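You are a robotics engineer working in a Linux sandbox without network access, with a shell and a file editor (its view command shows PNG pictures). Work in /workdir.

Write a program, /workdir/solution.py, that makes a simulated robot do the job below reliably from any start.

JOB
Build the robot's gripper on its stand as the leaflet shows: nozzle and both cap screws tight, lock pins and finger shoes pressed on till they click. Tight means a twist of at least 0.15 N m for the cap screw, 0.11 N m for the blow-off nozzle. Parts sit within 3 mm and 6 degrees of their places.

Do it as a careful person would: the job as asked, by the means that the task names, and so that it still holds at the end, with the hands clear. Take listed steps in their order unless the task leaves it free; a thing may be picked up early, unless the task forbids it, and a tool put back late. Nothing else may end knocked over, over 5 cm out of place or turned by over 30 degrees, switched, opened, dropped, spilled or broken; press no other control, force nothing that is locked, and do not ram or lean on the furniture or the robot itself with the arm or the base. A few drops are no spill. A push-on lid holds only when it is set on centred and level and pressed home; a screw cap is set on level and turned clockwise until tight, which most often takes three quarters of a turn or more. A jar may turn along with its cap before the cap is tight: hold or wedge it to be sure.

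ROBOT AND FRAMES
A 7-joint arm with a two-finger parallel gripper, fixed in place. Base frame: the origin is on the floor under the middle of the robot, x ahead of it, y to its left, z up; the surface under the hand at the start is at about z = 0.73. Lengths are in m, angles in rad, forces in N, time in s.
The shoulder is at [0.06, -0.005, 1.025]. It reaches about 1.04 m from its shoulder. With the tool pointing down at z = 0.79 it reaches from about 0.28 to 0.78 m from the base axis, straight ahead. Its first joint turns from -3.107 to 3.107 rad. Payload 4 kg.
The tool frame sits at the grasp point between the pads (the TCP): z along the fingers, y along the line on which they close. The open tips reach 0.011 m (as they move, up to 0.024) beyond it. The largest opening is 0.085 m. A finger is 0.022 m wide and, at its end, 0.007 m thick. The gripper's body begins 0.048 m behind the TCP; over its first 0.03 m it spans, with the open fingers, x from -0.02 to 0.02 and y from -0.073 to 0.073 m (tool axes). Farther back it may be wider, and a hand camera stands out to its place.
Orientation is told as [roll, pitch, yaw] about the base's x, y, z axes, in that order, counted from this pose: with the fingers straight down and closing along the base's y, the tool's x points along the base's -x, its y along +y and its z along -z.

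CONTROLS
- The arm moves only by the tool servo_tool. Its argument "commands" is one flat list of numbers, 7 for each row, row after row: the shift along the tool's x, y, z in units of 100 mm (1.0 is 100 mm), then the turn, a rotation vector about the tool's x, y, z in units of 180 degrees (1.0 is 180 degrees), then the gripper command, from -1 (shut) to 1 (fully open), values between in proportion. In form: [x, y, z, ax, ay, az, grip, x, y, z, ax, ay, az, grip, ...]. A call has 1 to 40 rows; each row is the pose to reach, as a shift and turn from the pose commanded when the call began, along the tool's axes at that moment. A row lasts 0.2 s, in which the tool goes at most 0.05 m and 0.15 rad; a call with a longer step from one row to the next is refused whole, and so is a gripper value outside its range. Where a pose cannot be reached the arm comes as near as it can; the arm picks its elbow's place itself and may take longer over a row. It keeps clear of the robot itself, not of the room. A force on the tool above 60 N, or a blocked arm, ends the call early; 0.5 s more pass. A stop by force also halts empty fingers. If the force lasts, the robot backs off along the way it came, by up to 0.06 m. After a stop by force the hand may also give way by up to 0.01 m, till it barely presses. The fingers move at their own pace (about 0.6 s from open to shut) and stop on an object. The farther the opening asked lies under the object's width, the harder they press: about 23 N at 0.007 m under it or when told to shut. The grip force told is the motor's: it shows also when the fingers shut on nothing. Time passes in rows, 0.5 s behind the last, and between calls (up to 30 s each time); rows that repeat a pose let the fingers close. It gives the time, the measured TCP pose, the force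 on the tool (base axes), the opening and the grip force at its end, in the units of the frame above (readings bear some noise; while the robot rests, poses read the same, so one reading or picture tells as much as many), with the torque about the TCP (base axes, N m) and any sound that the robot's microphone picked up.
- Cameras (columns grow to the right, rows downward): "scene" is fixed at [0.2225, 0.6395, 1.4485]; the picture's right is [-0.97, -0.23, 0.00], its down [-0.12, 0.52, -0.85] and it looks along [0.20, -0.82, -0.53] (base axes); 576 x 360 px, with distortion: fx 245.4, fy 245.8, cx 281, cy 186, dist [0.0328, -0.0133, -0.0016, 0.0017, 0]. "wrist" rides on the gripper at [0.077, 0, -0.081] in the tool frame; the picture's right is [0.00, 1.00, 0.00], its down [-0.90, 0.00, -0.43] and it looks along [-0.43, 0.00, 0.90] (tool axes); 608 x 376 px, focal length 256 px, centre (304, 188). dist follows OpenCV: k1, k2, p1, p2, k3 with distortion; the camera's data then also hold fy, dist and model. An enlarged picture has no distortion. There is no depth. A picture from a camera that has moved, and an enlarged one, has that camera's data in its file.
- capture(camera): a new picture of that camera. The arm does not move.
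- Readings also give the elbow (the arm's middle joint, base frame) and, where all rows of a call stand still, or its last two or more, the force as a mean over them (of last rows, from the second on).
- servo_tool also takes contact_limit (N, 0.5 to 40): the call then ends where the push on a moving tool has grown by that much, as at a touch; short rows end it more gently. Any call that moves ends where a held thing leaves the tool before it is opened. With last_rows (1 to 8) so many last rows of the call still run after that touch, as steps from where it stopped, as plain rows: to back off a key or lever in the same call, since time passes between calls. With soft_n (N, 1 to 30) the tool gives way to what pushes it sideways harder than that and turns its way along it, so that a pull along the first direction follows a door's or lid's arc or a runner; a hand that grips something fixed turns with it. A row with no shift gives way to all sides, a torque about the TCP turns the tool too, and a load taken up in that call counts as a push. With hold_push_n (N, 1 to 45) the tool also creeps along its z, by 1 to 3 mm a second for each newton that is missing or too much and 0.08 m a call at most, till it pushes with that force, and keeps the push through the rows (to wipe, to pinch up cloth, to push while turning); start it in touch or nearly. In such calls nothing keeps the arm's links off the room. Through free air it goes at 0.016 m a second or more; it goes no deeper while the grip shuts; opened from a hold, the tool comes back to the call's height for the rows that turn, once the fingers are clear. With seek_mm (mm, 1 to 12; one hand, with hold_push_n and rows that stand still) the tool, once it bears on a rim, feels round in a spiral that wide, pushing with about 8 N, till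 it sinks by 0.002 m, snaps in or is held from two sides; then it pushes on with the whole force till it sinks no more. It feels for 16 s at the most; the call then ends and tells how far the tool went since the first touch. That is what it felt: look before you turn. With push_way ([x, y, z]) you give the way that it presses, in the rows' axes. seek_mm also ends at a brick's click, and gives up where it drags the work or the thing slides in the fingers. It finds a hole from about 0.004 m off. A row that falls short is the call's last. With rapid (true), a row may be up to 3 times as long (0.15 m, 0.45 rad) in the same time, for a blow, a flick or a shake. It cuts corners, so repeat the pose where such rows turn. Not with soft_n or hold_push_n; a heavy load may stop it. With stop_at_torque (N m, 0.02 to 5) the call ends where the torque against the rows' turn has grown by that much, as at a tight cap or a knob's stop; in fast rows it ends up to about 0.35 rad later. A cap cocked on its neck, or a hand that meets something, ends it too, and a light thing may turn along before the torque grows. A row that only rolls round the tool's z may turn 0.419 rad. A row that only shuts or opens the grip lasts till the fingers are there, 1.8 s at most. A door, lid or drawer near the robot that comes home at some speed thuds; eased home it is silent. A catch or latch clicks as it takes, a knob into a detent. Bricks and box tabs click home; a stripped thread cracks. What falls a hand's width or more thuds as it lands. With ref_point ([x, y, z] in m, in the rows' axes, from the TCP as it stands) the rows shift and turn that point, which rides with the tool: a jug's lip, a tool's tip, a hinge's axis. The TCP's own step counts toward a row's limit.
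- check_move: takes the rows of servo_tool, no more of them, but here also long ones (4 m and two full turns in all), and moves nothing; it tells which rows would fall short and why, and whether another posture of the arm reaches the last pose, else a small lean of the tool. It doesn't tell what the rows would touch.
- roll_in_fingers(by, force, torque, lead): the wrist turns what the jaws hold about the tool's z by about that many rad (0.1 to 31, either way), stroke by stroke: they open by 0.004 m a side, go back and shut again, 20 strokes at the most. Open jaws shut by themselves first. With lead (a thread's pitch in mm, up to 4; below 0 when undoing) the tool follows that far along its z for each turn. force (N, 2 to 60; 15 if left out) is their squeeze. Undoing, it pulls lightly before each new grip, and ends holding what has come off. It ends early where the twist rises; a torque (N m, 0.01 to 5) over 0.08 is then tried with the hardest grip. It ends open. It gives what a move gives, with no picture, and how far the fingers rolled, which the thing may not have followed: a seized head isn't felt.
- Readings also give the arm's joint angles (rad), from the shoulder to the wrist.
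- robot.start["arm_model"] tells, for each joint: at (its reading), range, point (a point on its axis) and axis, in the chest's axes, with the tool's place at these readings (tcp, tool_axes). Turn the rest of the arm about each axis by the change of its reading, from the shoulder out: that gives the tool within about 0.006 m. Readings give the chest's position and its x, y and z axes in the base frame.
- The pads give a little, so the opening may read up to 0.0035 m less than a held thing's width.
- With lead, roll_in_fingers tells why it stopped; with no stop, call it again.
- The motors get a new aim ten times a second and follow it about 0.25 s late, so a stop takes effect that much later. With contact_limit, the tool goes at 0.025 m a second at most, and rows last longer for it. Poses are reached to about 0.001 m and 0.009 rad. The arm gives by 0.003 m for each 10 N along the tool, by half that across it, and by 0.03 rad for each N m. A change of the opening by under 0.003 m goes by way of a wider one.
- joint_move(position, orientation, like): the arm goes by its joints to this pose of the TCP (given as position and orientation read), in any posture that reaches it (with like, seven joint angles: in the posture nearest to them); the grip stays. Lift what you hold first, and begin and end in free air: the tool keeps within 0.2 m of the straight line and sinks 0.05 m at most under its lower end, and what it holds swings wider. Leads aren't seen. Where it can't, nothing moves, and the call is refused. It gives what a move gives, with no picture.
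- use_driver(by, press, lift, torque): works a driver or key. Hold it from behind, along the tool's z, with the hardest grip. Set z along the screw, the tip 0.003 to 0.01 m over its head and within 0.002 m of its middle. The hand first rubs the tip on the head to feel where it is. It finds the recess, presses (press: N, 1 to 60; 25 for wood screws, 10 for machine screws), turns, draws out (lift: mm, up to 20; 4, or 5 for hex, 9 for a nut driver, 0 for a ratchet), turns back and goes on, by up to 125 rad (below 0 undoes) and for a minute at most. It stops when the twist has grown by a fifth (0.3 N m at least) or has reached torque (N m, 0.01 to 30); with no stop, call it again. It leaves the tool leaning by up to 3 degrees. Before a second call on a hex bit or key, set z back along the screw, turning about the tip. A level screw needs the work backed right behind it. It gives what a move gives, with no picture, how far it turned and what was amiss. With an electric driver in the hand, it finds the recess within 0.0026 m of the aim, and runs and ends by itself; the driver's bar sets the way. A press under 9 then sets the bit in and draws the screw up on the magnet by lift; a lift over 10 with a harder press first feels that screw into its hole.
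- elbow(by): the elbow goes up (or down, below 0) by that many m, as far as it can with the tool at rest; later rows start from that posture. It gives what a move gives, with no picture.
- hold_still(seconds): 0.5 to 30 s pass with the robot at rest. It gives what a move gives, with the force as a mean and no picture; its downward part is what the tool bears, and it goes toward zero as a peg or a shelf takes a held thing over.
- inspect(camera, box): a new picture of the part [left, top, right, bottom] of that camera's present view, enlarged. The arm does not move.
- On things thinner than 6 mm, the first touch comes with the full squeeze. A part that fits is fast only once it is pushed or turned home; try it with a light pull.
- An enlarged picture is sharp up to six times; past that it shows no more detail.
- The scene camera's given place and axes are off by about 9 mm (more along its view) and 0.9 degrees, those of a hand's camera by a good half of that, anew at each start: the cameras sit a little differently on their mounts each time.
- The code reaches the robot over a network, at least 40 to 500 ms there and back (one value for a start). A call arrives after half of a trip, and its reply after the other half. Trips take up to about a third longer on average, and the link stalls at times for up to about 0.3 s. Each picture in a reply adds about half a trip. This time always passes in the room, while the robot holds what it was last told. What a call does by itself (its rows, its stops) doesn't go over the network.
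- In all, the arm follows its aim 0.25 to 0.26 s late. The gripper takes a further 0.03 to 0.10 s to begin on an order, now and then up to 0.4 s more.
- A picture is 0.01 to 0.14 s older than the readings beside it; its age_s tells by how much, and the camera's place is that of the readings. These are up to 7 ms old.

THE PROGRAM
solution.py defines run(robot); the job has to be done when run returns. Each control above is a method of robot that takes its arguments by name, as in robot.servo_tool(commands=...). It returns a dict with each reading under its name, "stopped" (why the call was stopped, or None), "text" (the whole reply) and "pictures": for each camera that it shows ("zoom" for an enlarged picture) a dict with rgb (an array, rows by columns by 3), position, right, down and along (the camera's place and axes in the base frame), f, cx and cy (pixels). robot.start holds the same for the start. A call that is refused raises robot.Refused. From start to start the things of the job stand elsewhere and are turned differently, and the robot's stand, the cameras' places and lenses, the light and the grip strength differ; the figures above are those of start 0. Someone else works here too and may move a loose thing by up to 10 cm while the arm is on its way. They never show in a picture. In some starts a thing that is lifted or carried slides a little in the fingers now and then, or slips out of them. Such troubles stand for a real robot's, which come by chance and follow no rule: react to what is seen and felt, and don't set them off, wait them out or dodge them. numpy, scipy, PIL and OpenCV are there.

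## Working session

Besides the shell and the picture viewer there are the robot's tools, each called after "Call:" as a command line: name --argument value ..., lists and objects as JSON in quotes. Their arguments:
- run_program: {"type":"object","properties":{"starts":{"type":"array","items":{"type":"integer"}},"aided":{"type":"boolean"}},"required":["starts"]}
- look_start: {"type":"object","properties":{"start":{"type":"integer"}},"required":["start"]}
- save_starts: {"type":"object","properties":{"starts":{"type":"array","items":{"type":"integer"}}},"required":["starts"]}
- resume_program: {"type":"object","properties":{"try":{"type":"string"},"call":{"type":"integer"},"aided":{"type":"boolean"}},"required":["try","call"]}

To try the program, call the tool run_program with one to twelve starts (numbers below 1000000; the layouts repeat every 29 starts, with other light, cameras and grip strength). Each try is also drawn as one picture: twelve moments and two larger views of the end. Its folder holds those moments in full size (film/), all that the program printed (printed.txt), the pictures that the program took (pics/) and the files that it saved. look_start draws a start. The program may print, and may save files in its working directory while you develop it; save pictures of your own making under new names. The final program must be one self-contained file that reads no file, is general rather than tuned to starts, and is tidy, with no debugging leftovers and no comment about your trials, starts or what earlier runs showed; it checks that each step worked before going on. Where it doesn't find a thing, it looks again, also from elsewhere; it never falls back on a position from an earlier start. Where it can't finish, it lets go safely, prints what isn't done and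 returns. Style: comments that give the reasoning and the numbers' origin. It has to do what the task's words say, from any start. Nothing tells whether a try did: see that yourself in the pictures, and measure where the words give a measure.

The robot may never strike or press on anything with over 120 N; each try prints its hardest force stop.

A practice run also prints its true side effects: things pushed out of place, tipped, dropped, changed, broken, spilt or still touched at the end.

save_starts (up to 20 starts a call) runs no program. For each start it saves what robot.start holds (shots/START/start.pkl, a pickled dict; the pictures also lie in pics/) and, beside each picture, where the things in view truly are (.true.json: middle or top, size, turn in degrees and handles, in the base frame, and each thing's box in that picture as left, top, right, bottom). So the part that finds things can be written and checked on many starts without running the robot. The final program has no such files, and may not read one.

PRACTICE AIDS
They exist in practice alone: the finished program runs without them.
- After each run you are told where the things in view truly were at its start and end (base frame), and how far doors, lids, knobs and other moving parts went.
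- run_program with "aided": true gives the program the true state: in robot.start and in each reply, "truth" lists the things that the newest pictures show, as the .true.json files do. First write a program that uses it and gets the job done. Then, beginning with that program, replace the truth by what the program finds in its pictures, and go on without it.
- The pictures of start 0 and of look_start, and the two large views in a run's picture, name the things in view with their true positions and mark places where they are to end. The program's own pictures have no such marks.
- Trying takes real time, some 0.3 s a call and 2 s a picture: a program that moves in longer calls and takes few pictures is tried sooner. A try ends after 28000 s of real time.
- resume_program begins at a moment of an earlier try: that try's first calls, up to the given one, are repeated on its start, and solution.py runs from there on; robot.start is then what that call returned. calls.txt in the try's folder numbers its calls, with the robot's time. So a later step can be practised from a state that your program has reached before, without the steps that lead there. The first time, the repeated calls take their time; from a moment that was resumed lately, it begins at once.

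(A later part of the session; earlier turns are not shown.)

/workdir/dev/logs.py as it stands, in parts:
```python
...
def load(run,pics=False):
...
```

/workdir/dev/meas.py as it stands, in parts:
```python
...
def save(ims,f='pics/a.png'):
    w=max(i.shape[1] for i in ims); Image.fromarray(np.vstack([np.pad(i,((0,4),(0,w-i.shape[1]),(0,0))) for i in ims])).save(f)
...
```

```bash
cd /workdir; cat src/g_job.py
```

```text
# ---------------------------------------------------------------- the job

# The leaflet's parts in their order: the shape, what it sits on, its pose on that, and how far it slides in.
SIDES = {"left": -1, "right": 1}
STEPS = {"plate": (PLATE, "stand", shift(z=40), 10),
         **{f"{side} dowel": (DOWEL, "plate", shift(38 * s, -11, 4), 10) for side, s in SIDES.items()},
         "body": (BODY, "plate", shift(z=14), 16),
         **{f"{side} screw": (SCREW, "body", shift(66 * s, 0, -3), 11) for side, s in SIDES.items()},
         "nozzle": (NOZZLE, "plate", shift(97.5, 0, 9), 5),
         **{f"{side} sensor": (SENSOR, "body", shift(24 * s, -33, 10), 16) for side, s in SIDES.items()},
         **{f"{side} finger": (FINGER, "body", turn(z=PI * (s < 0)) @ shift(33, 0, 46), 7) for side, s in SIDES.items()},
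         **{f"{side} pin": (PIN, f"{side} finger", shift(9, 0, -6), 18) for side in SIDES},
         **{f"{side} shoe": (SHOE, f"{side} finger", shift(-13, 0, 44), 12) for side in SIDES}}
LEAD = 1.25 / (2 * PI)      # an M8 screw sinks so many mm for each rad, 7 mm in all
BACKLASH = 0.07             # the key turns so far to either side in the socket
# The key's tip gets this far under a screw's top: in the socket, in its chamfer if the flats don't match, on its rim.
IN_SOCKET, IN_CHAMFER, ON_RIM = 4.1, 1.1, -1.1
# The chamfer leads the tip in from 1.1 mm off; these are the places to try round the likeliest one.
TRIALS = [np.zeros(3)] * 2 + [radius * np.array([np.cos(a), np.sin(a), 0]) for radius, count in ((1.4, 6), (2.8, 12))
                              for a in np.arange(count) * 2 * PI / count]


class Job(Hands):
    def __init__(self, robot):
        super().__init__(robot)
        self.parts = {}         # by the names of the steps
        self.tight = set()      # the names of the screws that are

    def work(self):
        """The steps in their order, as (what, action)."""
        steps = [("finding the things", self.explore), ("clearing the stand", self.clear)]
        for name in STEPS:
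            steps.append((f"mounting the {name}", functools.partial(self.mount, name)))
            if name == "right screw":
                steps += [("tightening the screws", self.tighten_screws), ("putting the key back", self.put_back)]
            if name == "nozzle":
                steps.append(("tightening the nozzle", self.tighten_nozzle))
        return steps

    def build(self):
        steps = self.work()
        for index, (what, action) in enumerate(steps):
            for _ in range(8):
                try:
                    if self.lost:
                        self.find_again(self.lost)
                    action()
                    break
                except (Trouble, self.robot.Refused) as trouble:
                    print(f"Trouble with {what}: {trouble}.")
                    self.free_hand()
            else:
                print("Not done: " + ", ".join(what for what, _ in steps[index:]) + ".")
                break
        self.arm.move(shift(z=40) @ self.arm.aim, contact_limit=10)

    def clear(self):
        """Parks the parts that lie on the plate, or where the gripper will hem them in."""
        built = {"stand": self.stand}
        for name, (shape, base, pose, _) in STEPS.items():
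            built[name] = Thing(shape, built[base].pose @ pose)
        gripper = list(built.values())[1:]
        for part in sorted((t for t in self.loose if t.shape is not PLATE), key=lambda t: -t.pose[2, 3]):
            lifted = [Thing(PLATE, shift(z=z) @ t.pose) for t in self.loose if t.shape is PLATE for z in (8, 22)]
            column = [Thing(part.shape, shift(z=z) @ part.pose) for z in (15, 40, 65)]
            if (clearance(Thing(part.shape, shift(z=4) @ part.pose), lifted, 1) < 0.5
                    or min(clearance(t, gripper, 12) for t in column) < 11):
                station, grip = self.fetch(part)
                self.lower(station, grip)
                self.release(station, grip)

    def next_part(self, shape):
        parts = [t for t in self.loose if t.shape is shape] or [self.find(shape)]
        part = max(parts, key=lambda t: t.belief + t.upright)
        self.loose = [t for t in self.loose if t is not part]
        return part

    def sits(self, part):
        """Looks whether a part sits where it was put, and notes how it has used its play."""
        pose, views = part.pose, []
        # The job allows 3 mm and 6 degrees, of which some is left for the error of the look.
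        # A screw that is not yet turned in may lean farther.
        slack = 1.8 if part.shape is SCREW else 1.0
        for side in (0, 1):
            seen = Thing(part.shape, pose, placed=True)
            views += self.close_views(part, side)
            self.measure(seen, views, self.others(part))
            offset = np.linalg.norm((seen.middle - part.middle) * (1, 1, 0.8))
            angle = angle_between(seen.pose[:3, 2], UP) if part.shape.spins else gap(seen.pose, pose)[1]
            if seen.belief > 0.3 and offset < 2.5 * slack and angle < 0.09 * slack:
                upright = frame(seen.pose[:3, 0], UP, (*seen.middle[:2], pose[2, 3]))
                part.pose = upright @ shift(*-part.shape.middle[:2])
                return True
        return False

    def mount(self, name):
        shape, below, pose, depth = STEPS[name]
        base = self.parts.get(below, self.stand)
        if name not in self.parts:
            self.parts[name] = self.next_part(shape)
        elif base is not self.stand and not self.sits(base):
            # What went wrong has moved the part below too. It can be set anew while nothing else is on it.
            if not any(STEPS[other][1] == below for other in self.parts if other != name):
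                self.mount(below)
        part, pose = self.parts[name], base.pose @ pose
        snaps, grips = shape in (PIN, SHOE), usual_grips(shape)
        # A push from a leaning hand would tip the part, which only a thin one in a loose hole forgives.
        allowed = grips.steep if shape.spins and not snaps else grips.straight
        station, grip = self.fetch(part, lambda things: Station(shape, pose, depth, things, allowed))
        clicks = self.arm.clicks
        self.lower(station, grip)
        if snaps and self.arm.clicks == clicks:
            self.arm.press(-UP, 22, 10)         # more would push the part through the fingers
        self.release(station, grip)
        part.pose = station.choice(grip)[0]
        if snaps and self.arm.clicks == clicks and self.tap(part, 40) > 1.2 and self.arm.clicks == clicks:
            raise Trouble(f"the {shape.name} does not click")
        if not (snaps and self.arm.clicks > clicks or self.sits(part)):
            raise Trouble(f"the {shape.name} is not seen at its place")

    def tighten_screws(self):
        names = [f"{side} screw" for side in SIDES if f"{side} screw" not in self.tight]
        for name in names:
            screw, seat = self.parts[name], self.seat(name)
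            screw.pose = shift(*seat + (7 - 26) * UP)       # as high as it can stand; a touch tells the rest
            screw.pose = shift(z=self.tap(screw, 4)) @ screw.pose
            if not -2.5 < screw.pose[2, 3] + 26 - seat[2] < 9.5:
                self.mount(name)
                raise Trouble(f"the {name} did not stand in its thread")
            views = self.close_views(screw)
            self.measure(screw, views, self.others(screw), rise=0.05)
            if screw.belief < 0.3:
                raise Trouble(f"the {name} is not seen")
            yaw = socket_heading(screw, views[0])
            screw.pose = frame((np.cos(yaw), np.sin(yaw), 0), screw.pose[:3, 2], screw.pose[:3, 3])
        # The hand may lean a little, in the way that has the camera look down along the key; so it swings farthest, too.
        grips, above = usual_grips(KEY), shift(*self.seat(names[0]) + 8 * UP)
        allowed = grips.steep & (grips.poses[:, 2, 0] > -0.01)
        self.fetch(self.key, lambda things: Station(KEY, above, 0, things, allowed, spins=12))
        self.sight_tip()
        for name in names:
            self.drive(self.parts[name], self.seat(name))
            self.tight.add(name)

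    def seat(self, name):
        """Where the middle of a screw's top is when it is tight."""
        return carry(self.parts["body"].pose @ STEPS[name][2], (0, 0, 26 - 7))

    def key_at(self, point, yaw, rise=0.0):
        """The tool's pose that has the key upright, with its tip so far above the point."""
        return shift(*point + rise * UP) @ turn(z=yaw) @ inv(self.held.pose)

    def key_tip(self):
        return (self.arm.pose @ self.held.pose)[:3, 3]

    def key_yaw(self, near):
        return near + (heading(self.arm.pose @ self.held.pose) - near + PI) % (2 * PI) - PI

    def turn_key(self, centre, a, b, step, **options):
        """Turns the key from yaw a to b along the thread, with its tip at centre at yaw 0; gives the yaw reached."""
        arm = self.arm
        poses = [self.key_at(centre, yaw, yaw * LEAD) for yaw in np.linspace(a, b, 2 + int(abs(a - b) / step))]
        arm.follow(straight(arm.aim, poses[1]) + poses[2:], **options)
        self.feel()
        return self.key_yaw((a + b) / 2)

    def key_range(self, point):
        """The first and the last yaw of a stroke at this point: five sixths of a turn and a little, if the arm can."""
        yaws = np.arange(0, 4 * PI, 0.02)
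        within = np.isfinite(strain(np.array([self.key_at(point, yaw, 5) for yaw in yaws])))
        arc = max((yaws[list(run)] for fine, run in itertools.groupby(range(len(yaws)), within.__getitem__) if fine),
                  key=len, default=[0])
        if arc[-1] - arc[0] < 2:
            raise Trouble("the arm cannot swing the key")
        return min(arc[-1] - 0.03, arc[0] + 5.26), arc[0] - 0.12

    def sight_screw(self, screw, yaw):
        """Holds the key over a screw and looks where its top is now; driving shifts the plate in its play."""
        self.go(self.key_at(carry(screw.pose, (0, 0, 26)), yaw, 35))
        view, seen = self.shoot(carry(screw.pose, SCREW.corners), 8), Thing(SCREW, screw.pose)
        others = [Thing(KEY, view.hand.pose @ self.held.pose), *self.others(screw)]
        if fit(seen, [view], others, 5, (5, 5, 0.05, 0.002, 0.002, 1)) > 0.4:
            screw.pose = shift(*(seen.pose - screw.pose)[:2, 3]) @ screw.pose
        return carry(screw.pose, (0, 0, 26))

    def feel_rim(self, top, yaw):
        """A screw's top with its height put right by a touch on the rim; poking round may have turned it down."""
        arm, rim = self.arm, top + 5 * self.parts["body"].pose[:3, 1]
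        arm.move(self.key_at(rim, yaw, 6), step=6, rest=1, contact_limit=4)
        arm.move(self.key_at(rim, yaw, -5), step=1.2, contact_limit=4)
        self.feel()
        height = self.key_tip()[2] + ON_RIM
        arm.move(shift(z=6) @ arm.aim)
        return np.r_[top[:2], height]

    def drive(self, screw, seat):
        """Turns a screw tight in strokes round the key, which need not lie along the tool's axis.

        All strokes begin at about the same yaw, so the place where the key last went in is the best aim.
        """
        arm, gripped, (first, last) = self.arm, self.held.pose, self.key_range(seat)
        start = first - (first - heading(screw.pose)) % (PI / 3)
        top = seen = self.sight_screw(screw, start)
        for _ in range(40):
            if np.linalg.norm((top - seen)[:2]) > 3.5 or not self.enter(top, start, TRIALS[:8]):
                self.sight_tip()
                if carry(self.held.pose, HOLDS[KEY][0])[2] > tip_reach(72) - 5:
                    raise Trouble("the key has slid to the finger tips")
                if gap(self.held.pose, gripped)[1] > 0.12:      # the strokes may now be out of reach
                    raise Trouble("the key has turned in the fingers")
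                top = seen = self.feel_rim(self.sight_screw(screw, start), start)
                if not self.enter(top, start, TRIALS):
                    raise Trouble("the key does not go into the screw")
            tip, entered = self.key_tip(), self.key_yaw(start)
            socket, tight = self.stroke(tip - entered * LEAD * UP, entered, last)
            top = np.r_[tip[:2], (top[2] + tip[2] + IN_SOCKET) / 2 - (entered - socket) * LEAD]
            screw.pose = shift(*seen[:2], top[2] - 26)
            poses = [self.key_at(top, socket, rise) for rise in (-2, 1, 4, 7, 7, 7)]
            if tight:
                arm.follow(poses + [self.key_at(top, socket, rise) for rise in (15, 25)])
                if top[2] > seat[2] + 2.5:
                    raise Trouble(f"the screw binds {top[2] - seat[2]:.0f} mm above its seat")
                return
            start = first - (first - socket) % (PI / 3)
            back = np.linspace(socket, start, 2 + int(abs(start - socket) / 0.145))[1:]
            arm.follow(poses + [self.key_at(top, yaw, 7) for yaw in back])
        raise Trouble("the screw does not come tight")

    def stroke(self, centre, yaw, last):
        """Turns the key in the socket and eases it off; gives the socket's yaw and whether the screw is tight."""
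        arm, tight = self.arm, False
        # A fast stroke runs on after its stop, so that only feels for the seat. From there a slow one
        # goes on to 0.24 N m, which leaves a margin over the 0.15 asked for.
        yaw = self.turn_key(centre, yaw, last, 0.142, stop_at_torque=0.12)
        if "torque" in arm.stopped:
            eased = self.turn_key(centre, yaw, yaw + BACKLASH, 0.1)
            yaw = self.turn_key(centre, eased, max(yaw - 0.65, last - 0.3), 0.02, stop_at_torque=0.24)
            tight = "torque" in arm.stopped
        return self.turn_key(centre, yaw, yaw + BACKLASH, 0.1), tight

    def enter(self, top, yaw, offsets):
        """Pokes round a screw's top till the key is in the socket; tells whether it is."""
        arm = self.arm

        def depth():
            return top[2] - self.key_tip()[2]

        for offset in offsets:
            arm.move(self.key_at(top + offset, yaw, 5), step=4, rest=1, contact_limit=4)
            touched = not arm.move(self.key_at(top + offset, yaw, -9), step=1.2, contact_limit=4)
            self.feel()
            if touched and (ON_RIM + IN_CHAMFER) / 2 < depth() < IN_SOCKET - 0.8:
                arm.press(-UP, 5, 4)
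                if depth() < (IN_CHAMFER + IN_SOCKET) / 2:
                    # Within a sixth of a turn the flats match.
                    poses = [pivot(self.key_tip(), -angle * UP) @ arm.aim for angle in np.linspace(0.07, 1.12, 16)]
                    arm.press(-UP, 5, poses, stop_at_torque=0.12)
            reached = depth()
            if touched and (IN_CHAMFER + IN_SOCKET) / 2 < reached < IN_SOCKET + 2.5:
                return True
            arm.move(shift(z=7 + max(reached, 0)) @ arm.aim, step=4)
            if reached < ON_RIM - 2:        # the key has slid down in the fingers
                break
        return False

    def put_back(self):
        def home(things, **options):
            return Station(KEY, self.key_home, KEY_DEPTH, things, **options)

        station, grip = self.held and home(self.things, grips=self.held.grips), 0
        if not (station and station.suits(grip)):
            if self.held:
                self.set_down()
            station, grip = self.fetch(self.key, home)
        self.lower(station, grip)
        self.release(station, grip)
        self.key.pose = self.key_home
        if not self.examine(self.key) or gap(self.key.pose, self.key_home)[0] > 8:
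            raise Trouble("the key is not seen in its holder")
        self.review()

    def review(self):
        """Looks anew at the plate and the body, which twisting shifts in their play; what they carry goes along."""
        for name, part in self.parts.items():
            _, below, pose, _ = STEPS[name]
            pose = self.parts.get(below, self.stand).pose @ pose
            part.pose = shift(z=(part.pose - pose)[2, 3]) @ pose
            if part.shape in (PLATE, BODY):
                self.sits(part)

    def reach_nozzle(self):
        """Brings the open fingers round the mounted nozzle, along its axis; gives their opening."""
        nozzle = self.parts["nozzle"]
        station = Station(NOZZLE, nozzle.pose, 0, self.others(nozzle), usual_grips(NOZZLE).centred)
        grip = best_grip(station)
        if self.reach(nozzle, station, grip) is None:
            raise Trouble("the fingers do not get round the nozzle")
        return station.choice(grip)[2]

    def tighten_nozzle(self):
        arm, nozzle, opening = self.arm, self.parts["nozzle"], self.reach_nozzle()
        # 0.16 N m leaves a margin over the 0.11 asked for; the thread's pitch is 1.5 mm.
        for _ in range(4):
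            arm.control("roll_in_fingers", by=31, force=15, torque=0.16, lead=1.5)
            if "rose to the torque" in arm.stopped:
                break
        else:
            raise Trouble(f"the nozzle did not come tight ({arm.stopped})")
        nozzle.pose = shift(z=self.parts["plate"].pose[2, 3] + 3 - nozzle.pose[2, 3]) @ nozzle.pose
        # All the twisting has turned the plate to the end of its play; the nozzle is a handle to centre it by.
        place = self.stand.pose @ STEPS["plate"][2] @ STEPS["nozzle"][2]
        offset = (place - arm.pose)[:2, 3]
        for tries_left in (2, 1, 0):
            offset += offset / max(np.linalg.norm(offset), 1)       # the arm gives by 1 mm before the plate follows
            arm.follow([arm.aim], 0)
            arm.move(shift(*offset) @ arm.aim, step=0.5, rest=2, contact_limit=8)
            self.let_go(opening)
            self.review()
            offset = (place - nozzle.pose)[:2, 3]
            if np.linalg.norm(offset) < 1.5 or not tries_left:      # half of what the job allows
                break
            opening = self.reach_nozzle()
        if not self.sits(nozzle):
            raise Trouble("the nozzle is not seen at its place")


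def run(robot):
    Job(robot).build()
```

View /workdir/runs/036_start337/film.png

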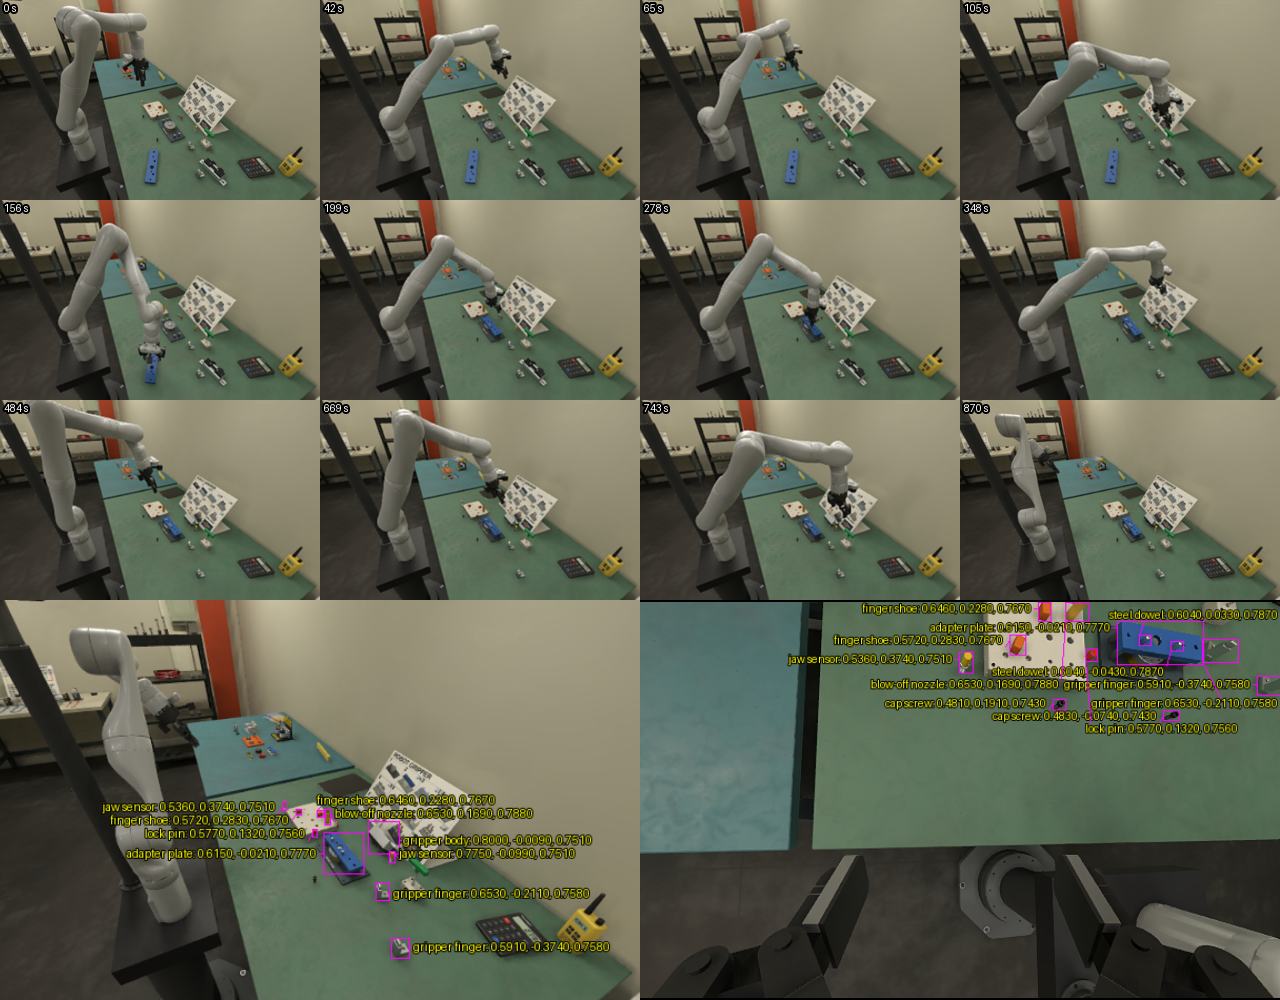

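View /workdir/runs/036_start340/film.png

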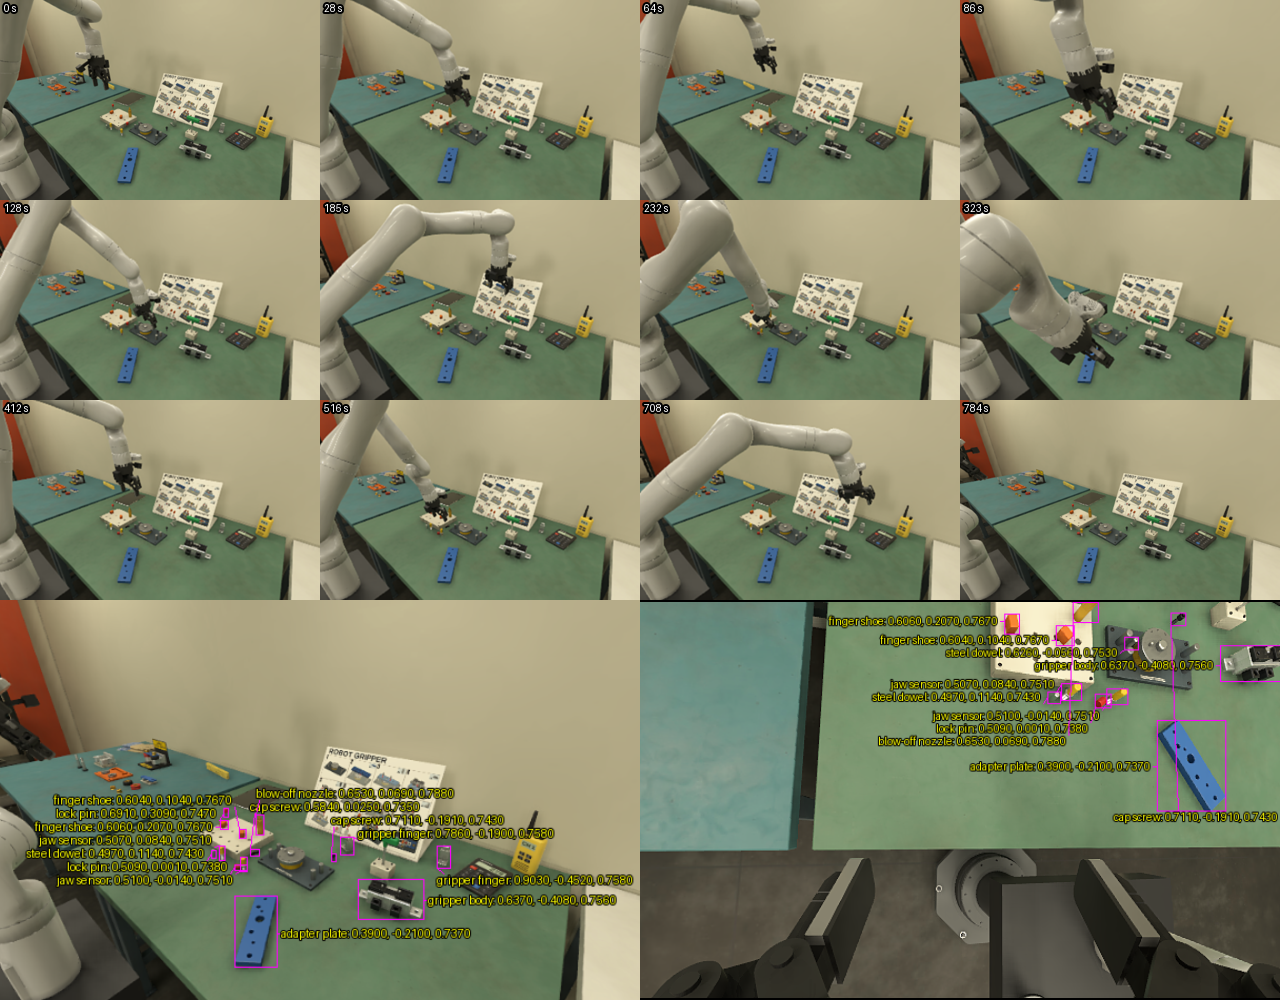

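```bash
cd /workdir; cat > /tmp/v.py <<'EOF'
import sys,glob,json,numpy as np
from PIL import Image, ImageDraw
def sheet(run,p,out,rad,first=0):
    tiles=[]
    for f in sorted(glob.glob(f'runs/{run}/pics/*.json')):
        if 'true' in f or 'scene' in f: continue
        n=int(f.split('/')[-1].split('_')[0])
        if n<first: continue
        d=json.load(open(f)); 
        try: q=np.array(p)-np.array(d['position'])
        except Exception as e: print(d.keys()); raise
        z=q@np.array(d['along']); ff=d.get('f',d.get('fx'))
        u=d['cx']+ff*(q@np.array(d['right']))/z; v=d['cy']+ff*(q@np.array(d['down']))/z
        im=Image.open(f.replace('.json','.png'))
        if z>0 and 0<u<im.width and 0<v<im.height:
            r=rad*ff/z
            t=im.crop((int(u-r),int(v-r),int(u+r),int(v+r))).resize((240,240),Image.LANCZOS)
            ImageDraw.Draw(t).text((2,2),f'{n} z{z:.2f}',fill=(255,255,0)); tiles.append(t)
    print(len(tiles)); tiles=tiles[:18]
    S=Image.new('RGB',(240*6,240*((len(tiles)+5)//6)))
    for i,t in enumerate(tiles): S.paste(t,(240*(i%6),240*(i//6)))
    S.save(out)
sheet('036_start337',(0.8,-0.009,0.751),'pics/s1.png',0.12,60)
sheet('036_start340',(0.584,0.025,0.735),'pics/s2.png',0.05,30)
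EOF
python3 /tmp/v.py; sed -n 60,260p src/c_shapes.py; sed -n 305,432p src/d_vision.py
```

```text
38
68
        return self.surface(float(np.clip(self.radius / 25, 2.5, 12)))

    def surface(self, spacing):
        points = []
        for solid in self.solids:
            x, y, hx, hy, z0, z1, is_round = solid[:7]
            rim = self.rim(solid, spacing)[0]
            cap = np.mgrid[-hx:hx:1.6 * spacing, -hy:hy:1.6 * spacing].reshape(2, -1).T
            cap = (cap[np.hypot(*cap.T) < hx] if is_round else cap) + (x, y)
            layers = [(rim, z) for z in np.linspace(z0, z1, 2 + int((z1 - z0) / (1.6 * spacing)))]
            points += [np.c_[p, np.full(len(p), z)] for p, z in layers + [(cap, z0), (cap, z1)]]
        points = np.vstack(points)
        return points[self.distance(points) > -0.01]

    def edges(self):
        """Points and directions along the edges that are the same from every side."""
        spacing = float(np.clip(self.radius / 14, 1.0, 5))
        points, ways = [], []
        circles = [rod(x, y, r, z, z, material) for x, y, z, r, material in self.marks]
        for solid in [*self.solids, *circles]:
            rim, way = self.rim(solid, spacing)
            corner = np.zeros(len(rim), bool) if solid[6] else (way != np.roll(way, 1, 0)).any(1)
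            for z in {solid[4], solid[5]}:
                points.append(np.c_[rim, np.full(len(rim), z)][~corner])
                ways.append(np.c_[way, np.zeros(len(way))][~corner])
            for z in np.arange(solid[4] + spacing, solid[5] - spacing / 2, spacing):
                points.append(np.c_[rim, np.full(len(rim), z)][corner])
                ways.append(np.tile(UP, (corner.sum(), 1)))
        return np.vstack(points), np.vstack(ways)

    def flanks(self, eye):
        """Points and directions along the two sides of each rod as it is seen from eye."""
        points = [np.zeros((0, 3))]
        for x, y, r, _, z0, z1 in self.solids[self.round, :6]:
            towards = np.arctan2(eye[1] - y, eye[0] - x)
            spread = np.arccos(min(1.0, r / (np.hypot(eye[0] - x, eye[1] - y) + 1e-9)))
            z = np.arange(z0 + 1, z1 - 0.5, float(np.clip(self.radius / 14, 1.0, 5)))
            points += [np.c_[np.tile((x + r * np.cos(a), y + r * np.sin(a)), (len(z), 1)), z]
                       for a in (towards - spread, towards + spread)]
        points = np.vstack(points)
        return points, np.tile(UP, (len(points), 1))

    def distance(self, points, solids=slice(None)):
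        """How far each point lies outside the shape, or some of its solids (below 0: inside)."""
        low, high, is_round = self.low[solids], self.high[solids], self.round[solids]
        offset, half = points[:, None] - (low + high) / 2, (high - low) / 2
        out = np.abs(offset) - half
        if is_round.any():
            out[:, is_round, 0] = np.hypot(*offset[:, is_round, :2].T).T - half[is_round, 0]
            out[:, is_round, 1] = -1e3
        return (np.sqrt((np.maximum(out, 0) ** 2).sum(2)) + np.minimum(out.max(2), 0)).min(1)

    def nearest(self, points, enough):
        """The least distance of the points, up to enough. Boxes round both sort out what is far."""
        solids = np.ones(len(self.solids), bool)
        for _ in range(2):
            low, high = self.low[solids].min(0) - enough, self.high[solids].max(0) + enough
            points = points[((points > low) & (points < high)).all(1)]
            if not len(points):
                return enough
            solids = ((self.low < points.max(0) + enough) & (self.high > points.min(0) - enough)).all(1)
            if not solids.any():
                return enough
        return min(enough, self.distance(points, solids).min())

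    def hit(self, eye, rays, up):
        """For unit rays from eye: the length to the first hit (inf for none) and the material there."""
        rays = np.where(np.abs(rays) < 1e-9, 1e-9, rays)
        a, b = (self.low - eye) / rays[:, None], (self.high - eye) / rays[:, None]
        enter, leave = np.minimum(a, b), np.maximum(a, b)
        if self.round.any():
            offset, flat = eye[:2] - self.solids[self.round, :2], (rays[:, :2] ** 2).sum(1)[:, None]
            half = -(rays[:, :2] @ offset.T) / flat
            square = half ** 2 - ((offset ** 2).sum(1) - self.solids[self.round, 2] ** 2) / flat
            root = np.where(square > 0, np.sqrt(np.abs(square)), -1.0)
            enter[:, self.round, :2], leave[:, self.round, :2] = (half - root)[..., None], (half + root)[..., None]
        length = enter.max(2)
        length[(length > leave.min(2)) | (length < 0)] = np.inf
        each, first = np.arange(len(rays)), length.argmin(1)
        length, face = length[each, first], enter[each, first].argmax(1)
        points = eye + rays * np.minimum(length, 1e4)[:, None]
        rise = -np.sign(rays[each, face]) * up[face]
        curved = self.round[first] & (face < 2)
        rise[curved] = unit(points[curved, :2] - self.solids[first[curved], :2]) @ up[:2]
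        material = self.solids[first, 7].astype(int)
        material = np.select([material != STEEL, rise > 0.9, ~curved], [material, BRIGHT, MIRROR],
                             DIM if abs(up[2]) > 0.8 else SHEEN)
        for x, y, z, r, paint in self.marks:
            material[(np.hypot(points[:, 0] - x, points[:, 1] - y) < r) & (np.abs(points[:, 2] - z) < 0.1)] = paint
        return length, material


def both(make):
    """The solids that make(side) gives for the left and for the right side."""
    return make(-1) + make(1)


# Sizes as measured in close pictures. Each origin lies in the middle of the foot; x runs along
# the stand towards the nozzle. The stand's origin lies under its flange, the plate's in its big hole.
STAND = Shape("stand",
              [box(-89, 119, -54, 54, 0, 10, SLATE), rod(0, 0, 40, 10, 40, STEEL), rod(0, 0, 9.6, 40, 50, STEEL),
               rod(-24, 0, 3, 40, 48, STEEL), box(-18, 48, -51.5, -42, 10, 10.1, MIRROR)]         # the last is lettering
              + both(lambda s: [rod(x, 18 * s, 7, 10, 40, STEEL) for x in (-68, 97.5)]),
              [(35 * np.cos(a), 35 * np.sin(a), 40, 2.6, HOLE) for a in np.radians([60, 90, 120, 240, 270, 300])]
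              + both(lambda s: [(x, 45 * s, 10, 4.2, HOLE) for x in (-80.5, 110)]))
# The tray's holes for each kind of part: their places, their radius and how deep the part sinks in.
TRAY_HOLES = {"lock pin": ([(-66, 0), (-22, 0)], 4.1, 18), "jaw sensor": ([(22, 0), (66, 0)], 7.1, 14),
              "dowel": ([(-66, -48), (-22, -48)], 6.1, 10), "cap screw": ([(22, -48), (66, -48)], 4.5, 11),
              "nozzle": ([(66, 48)], 5.5, 11)}
TRAY = Shape("tray", [box(-97.2, 97.2, -77.8, 77.8, 0, 28, CREAM)],
             [(x, y, 28, r, HOLE) for holes, r, _ in TRAY_HOLES.values() for x, y in holes]
             + both(lambda s: [(x, 70.2 * s, 28, 3.6, HOLE) for x in (-90.2, 90.2)]))
TRAY_HOLES["hex key"] = TRAY_HOLES["lock pin"]      # these hold the key upright too
KEY_DEPTH = 30.0        # so far the key goes into its holder
HOLDER = Shape("key holder", [box(-28, 28, -22, 22, 0, 34, CREAM)],
               [(0, 0, 34, 4.6, HOLE)] + both(lambda s: [(x, 14.5 * s, 34, 3.4, HOLE) for x in (-20, 20)]))
LEAFLET = Shape("leaflet", [box(-210, 210, 0, 12, 0, 297, PAPER)])
KEY = Shape("hex key", [rod(0, 0, 3.2, 0, 84, STEEL), rod(0, 0, 5.2, 84, 94, GREEN), rod(0, 0, 6.6, 94, 104, GREEN),
                        *bevelled(box(-36, 36, -9, 9, 104, 124, GREEN), 3)])
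PLATE = Shape("adapter plate", [box(-80.5, 112.5, -27, 27, 0, 14, BLUE)],
              [(0, 0, 14, 10.5, HOLE), (0, 0, 0, 10.5, HOLE), (-24, 0, 14, 3.7, HOLE), (97.5, 0, 14, 5.4, HOLE)]
              + both(lambda s: [(38 * s, -11, 14, 5.6, HOLE), (66 * s, 0, 14, 4, HOLE)]))
BODY = Shape("gripper body",
             [box(-52, 52, -22, 22, 0, 39, STEEL), box(-14, 14, -9, 9, 39, 40.5, BLACK)]
             + both(lambda s: [box(52 * s, 78 * s, -13.5, 13.5, 0, 8, STEEL), rod(21 * s, 0, 3, 46, 53, STEEL),
                               box(14 * s, 52 * s, -15.5, 15.5, 39, 46, BLACK),
                               box(14 * s, 52 * s, 12.5, 15.5, 46, 50, BLACK),
                               box(14 * s, 52 * s, -15.5, -12.5, 46, 50, BLACK),
                               box(13 * s, 35 * s, -44, -22, 8, 26, BLACK)]),
             both(lambda s: [(66 * s, 0, 8, 4.6, HOLE), (42 * s, 0, 46, 3.8, HOLE)]))
FINGER = Shape("finger", [box(-19, 19, -12, 12, 0, 12, STEEL), box(-19, -7, -12, 12, 12, 44, STEEL),
                          box(-17, -9, -8, 8, 44, 56, STEEL)], [(9, 0, 12, 4, HOLE)])
DOWEL = Shape("dowel", bevelled(rod(0, 0, 5, 0, 26, STEEL), 1), [(0, 0, z, 5, DIM) for z in (1, 25)])
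SCREW = Shape("cap screw", [rod(0, 0, 3.7, 0, 18, BLACK), rod(0, 0, 6.5, 18, 26, BLACK)])
NOZZLE = Shape("nozzle", [rod(0, 0, 4.7, 0, 11, BRASS), *bevelled(rod(0, 0, 10, 11, 65, BRASS), 1.2)]
               + [rod(0, 0, 5.4 - 0.9 * k, 65 + 4.5 * k, 69.5 + 4.5 * k, BRASS) for k in range(4)])
SENSOR = Shape("jaw sensor", [rod(0, 0, 5.7, 0, 14, MIRROR), rod(0, 0, 8.6, 14, 17, MIRROR),
                              *bevelled(rod(0, 0, 7, 17, 43, YELLOW), 1.2)])
PIN = Shape("lock pin", [rod(0, 0, 3, 0, 18, STEEL), *bevelled(rod(0, 0, 8, 18, 35, RED), 1.2)])
SHOE = Shape("finger shoe", bevelled(box(-8, 8, -12, 12, 0, 19, ORANGE), 1))


class Thing:
    def __init__(self, shape, pose, placed=False):
        self.shape, self.pose, self.belief, self.placed = shape, pose, 1.0, placed

    @property
    def upright(self):
        return self.pose[2, 2] > 0.95

    @property
    def on_its_head(self):
        return self.shape.spins and self.pose[2, 2] < -0.95

    @property
    def middle(self):
        return carry(self.pose, self.shape.middle)

    def skin(self):
        return carry(self.pose, self.shape.skin)

    def distance(self, points):
        return self.shape.distance(carry(inv(self.pose), points))


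def cast(things, eye, rays):
    """What unit rays from eye meet first: the length, the material and the thing's index (-1: none)."""
    length, material, owner = np.full(len(rays), np.inf), np.full(len(rays), MAT), np.full(len(rays), -1)
    for index, thing in enumerate(things):
        offset = thing.middle - eye
        near = np.flatnonzero(offset @ offset - (rays @ offset) ** 2 < thing.shape.radius ** 2)
        if len(near):
            R = thing.pose[:3, :3]
            hit, paint = thing.shape.hit((eye - thing.pose[:3, 3]) @ R, rays[near] @ R, R[2])
            first = hit < length[near]
            length[near[first]], material[near[first]], owner[near[first]] = hit[first], paint[first], index
    return length, material, owner


def tip_reach(opening):
    """How far the finger tips lie beyond the TCP: they swing on links 57.5 mm long."""
    return np.sqrt(57.5 ** 2 - (opening / 2 - 5.7) ** 2) - 33.0


@functools.lru_cache(None)
def hand_shape(narrow, wide):
    """The room that the hand takes, in the tool's frame, at any opening from narrow to wide."""
    inner, outer, tip = narrow / 2, wide / 2, tip_reach(narrow)
    return Shape("hand", both(lambda s: [
        box(-11, 11, s * inner, s * (outer + 7.5), tip - 40, tip, HAND),                 # pad
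        box(-11, 11, s * inner, s * (outer + 13.5), tip - 40, tip - 4, HAND),            # its bracket
        box(-13.5, 13.5, s * (inner + 3), s * (outer + 19), tip - 50, tip - 20, HAND),
        box(-13.5, 13.5, s * (inner + 3), s * (outer + 32), tip - 60, tip - 34, HAND),   # knuckle
        box(-20, 20, s * inner, s * (outer + 20), tip - 80, tip - 42, HAND)])            # inner link
        + [box(-20, 20, -73, 73, -110, -48, HAND), box(-56, -30, -20, 20, -130, -70, HAND),       # body
           box(30, 100, -15, 15, -125, -75, HAND), box(30, 82, -47, 47, -170, -132, HAND),        # camera
           rod(0, 0, 43, -260, -66, HAND), rod(0, 0, 52, -360, -260, HAND)])                      # wrist


        ray = view.rays(2 * centre + 0.5)
        if ray[2] < -0.4:
            area = area * (2 * view.grain(view.pose[:3, 3] + ray * (BENCH - view.pose[2, 3]) / ray[2])) ** 2
            cut = min(left, top) == 0 or left + width == mask.shape[1] or top + height == mask.shape[0]
            if smallest < area < largest:
                found.append((ray, area, cut))
    return found


SURE, LIKELY = 0.5, 0.2         # beliefs: true finds mostly score over 0.6, look-alikes under 0.3
LYING, LYING_KEY, UPSIDE_DOWN = turn(y=PI / 2), turn(x=1.515), turn(x=PI)
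# Per shape: the material that gives it away, the middle and area of that material's stain, and
# the ways in which it can lie besides standing.
SIGNS = {
    STAND: (BRIGHT, (0, 0, 40), 5000, []),
    TRAY: (CREAM, (0, 0, 28), 28000, []),
    HOLDER: (CREAM, (0, 0, 30), 2400, []),
    KEY: (GREEN, (0, 0, 116), 1500, [LYING_KEY, turn(x=1.25), turn(x=1.88), UPSIDE_DOWN]),   # the middle two: propped
    PLATE: (BLUE, (16, 0, 10), 10000, []),
    BODY: (BLACK, (0, -10, 35), 2500, [turn(x=-PI / 2)]),
    FINGER: (BRIGHT, (0, 0, 20), 600, [turn(x=PI / 2), turn(x=-PI / 2), turn(y=-PI / 2), turn(y=2.1)]),
    NOZZLE: (BRASS, (0, 0, 45), 600, [LYING]),
    SHOE: (ORANGE, (0, 0, 10), 450, [LYING, turn(x=PI / 2)]),
    SENSOR: (YELLOW, (0, 0, 32), 250, [turn(y=1.62), UPSIDE_DOWN]),
    PIN: (RED, (0, 0, 27), 270, [LYING, UPSIDE_DOWN]),
    SCREW: (BLACK, (0, 0, 20), 150, [turn(y=1.39), UPSIDE_DOWN]),
    DOWEL: (BRIGHT, (0, 0, 25), 100, [LYING])}


def at_rest(shape, rest):
    """The pose of the shape, turned like this, on a surface at height 0."""
    return shift(z=-carry(rest, shape.skin)[:, 2].min()) @ rest


def supported(thing, things):
    """The pose of a loose thing shifted up or down till it rests on the bench, on a flat top or in its own hole.

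    In any other hole, whose depth is not known, it stays where it is.
    """
    lowest, floor = thing.skin()[:, 2].min(), BENCH
    standing = thing.pose[2, 2] > 0.6
    above = np.r_[(thing.pose[:3, 3] if standing else thing.middle)[:2], thing.middle[2] + 10]
    for below in (t for t in things if t.shape in (STAND, TRAY, PLATE, HOLDER)):
        (length,), (material,), _ = cast([below], above, -UP[None])
        floor = max(floor, above[2] - length)
        if below.shape is TRAY and thing.shape.name in TRAY_HOLES and standing:
            holes, radius, depth = TRAY_HOLES[thing.shape.name]
            if np.linalg.norm(carry(inv(below.pose), above)[:2] - holes, axis=1).min() < radius:
                return shift(z=BENCH + 28 - depth - lowest) @ thing.pose
        if below.shape is HOLDER and thing.shape is KEY and standing and np.isfinite(length):
            return shift(z=BENCH + 34 - KEY_DEPTH - lowest) @ thing.pose
        if material == HOLE and standing and lowest < floor:
            return thing.pose
    return shift(z=floor - lowest) @ thing.pose


def impossible(thing, things):
    """Whether a pose has the thing sunk into what it should rest on, or a rod aslant with nothing to prop it."""
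    skin = thing.skin()
    room = np.min([skin[:, 2] - BENCH, *(t.distance(skin) for t in things)], axis=0)
    if thing.shape.spins and 0.4 < abs(thing.pose[2, 2]) < 0.9:
        touching = np.float32(skin[room < 2, :2])
        return not len(touching) or cv2.pointPolygonTest(cv2.convexHull(touching), thing.middle[:2].tolist(), True) < -3
    return (supported(thing, things) - thing.pose)[2, 3] > 4 and room.min() < -3


def guesses(shape, view, ray, things, propped):
    """Poses that would put a stain of the shape on this ray, the likeliest first. A rod may be propped on an edge."""
    _, stain, _, rests = SIGNS[shape]
    rests = rests + [turn(y=PI / 4), turn(y=3 * PI / 4)] * (propped and shape.spins)
    eye, starts = view.pose[:3, 3], []
    for rest in [at_rest(shape, rest) for rest in (np.eye(4), *rests)]:
        lowered, heights = eye - carry(rest, stain)[2] * UP, [BENCH]
        for floor in (t for t in things if t.shape in (STAND, TRAY, PLATE, HOLDER)):
            length = cast([floor], lowered, ray[None])[0][0]
            heights += [lowered[2] + ray[2] * length] if np.isfinite(length) else []
            if floor.shape is TRAY and shape.name in TRAY_HOLES and rest[2, 2] > 0.9:
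                if floor.distance(eye + ray[None] * (BENCH + 28 - lowered[2]) / ray[2])[0] < 25:
                    heights.append(BENCH + 28 - TRAY_HOLES[shape.name][2])
        starts += [shift(z=height) @ rest for height in heights]
    ranked = []
    for start in starts:
        point = eye + ray * (carry(start, shape.middle)[2] - eye[2]) / ray[2]
        off_middle = np.linalg.norm((carry(start, stain) - carry(start, shape.middle))[:2])
        patch = Patch(view, point, shape, things, span=max(8, 0.6 * shape.radius, 1.25 * off_middle))
        yaws = [0] if shape.spins and abs(start[2, 2]) > 0.9 else np.arange(0, 2 * PI, PI / 12)
        poses = [turn(z=yaw) @ start for yaw in yaws]
        matches = [patch.match(shift(*point - carry(pose, shape.middle)) @ pose)[:2] for pose in poses]
        ranked += sorted(matches, key=lambda match: -match[1])[:2 if rests else 4]
    best = max(score for _, score in ranked)
    ranked.sort(key=lambda match: -match[1] * (1.5 if match[0][2, 2] > 0.9 else 1))
    return [pose for pose, score in ranked[:12 if propped else 6] if score > 0.45 * best > 0]


def best_views(thing, views, count=4):
    return sorted((v for v in views if v.within(v.pixels(thing.middle), 8)), key=lambda v: v.grain(thing.middle))[:count]


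def search(shape, views, things, wanted, allowed=lambda point: True, propped=False):
    """Likely things of this shape that the views show besides the known ones, the surest first."""
    material, _, area, _ = SIGNS[shape]
    seeds = [(cut, -min(size, area) * ray[2] ** 2, view, ray) for view in views
             for ray, size, cut in blobs(view, material, things, area / 5, area * 5)]
    found, tried = [], []
    for _, _, view, ray in sorted(seeds, key=lambda seed: seed[:2]):
        sure = [thing for thing in found if thing.belief > SURE]
        if len(sure) >= wanted or len(tried) >= 24:
            break
        eye = view.pose[:3, 3]
        spot = eye + ray * (BENCH + shape.middle[2] - eye[2]) / ray[2]
        if (not allowed(spot) or sum(np.linalg.norm(spot - old) < shape.radius for old in tried) > 1
                or any(np.linalg.norm(np.cross(t.middle - eye, ray)) < 0.8 * shape.radius for t in sure)):
            continue
        tried.append(spot)
        for pose in guesses(shape, view, ray, things + sure, propped):
            thing, tilt = Thing(shape, pose), 0.1 if propped and abs(pose[2, :3]).max() < 0.9 else 0.002
            thing.belief = belief(thing, best_views(thing, views), things + sure, 3 + shape.radius / 8,
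                                  leeway=(20, 20, 4, tilt, tilt, 1)) * (1.0 if thing.upright else 0.75)
            rivals = [f for f in found if np.linalg.norm(f.middle - thing.middle) < 0.9 * shape.radius]
            if thing.belief > max([LIKELY] + [rival.belief for rival in rivals]):
                # Heights cannot be trusted before the camera is calibrated on the stand.
                if shape is STAND or not impossible(thing, things):
                    found = [f for f in found if f not in rivals] + [thing]
    return sorted(found, key=lambda f: -f.belief)


def find_leaflet(views, stand, things):
    """The leaflet, which leans back by 27 degrees somewhere behind the stand; views[0] is a wide one."""
```

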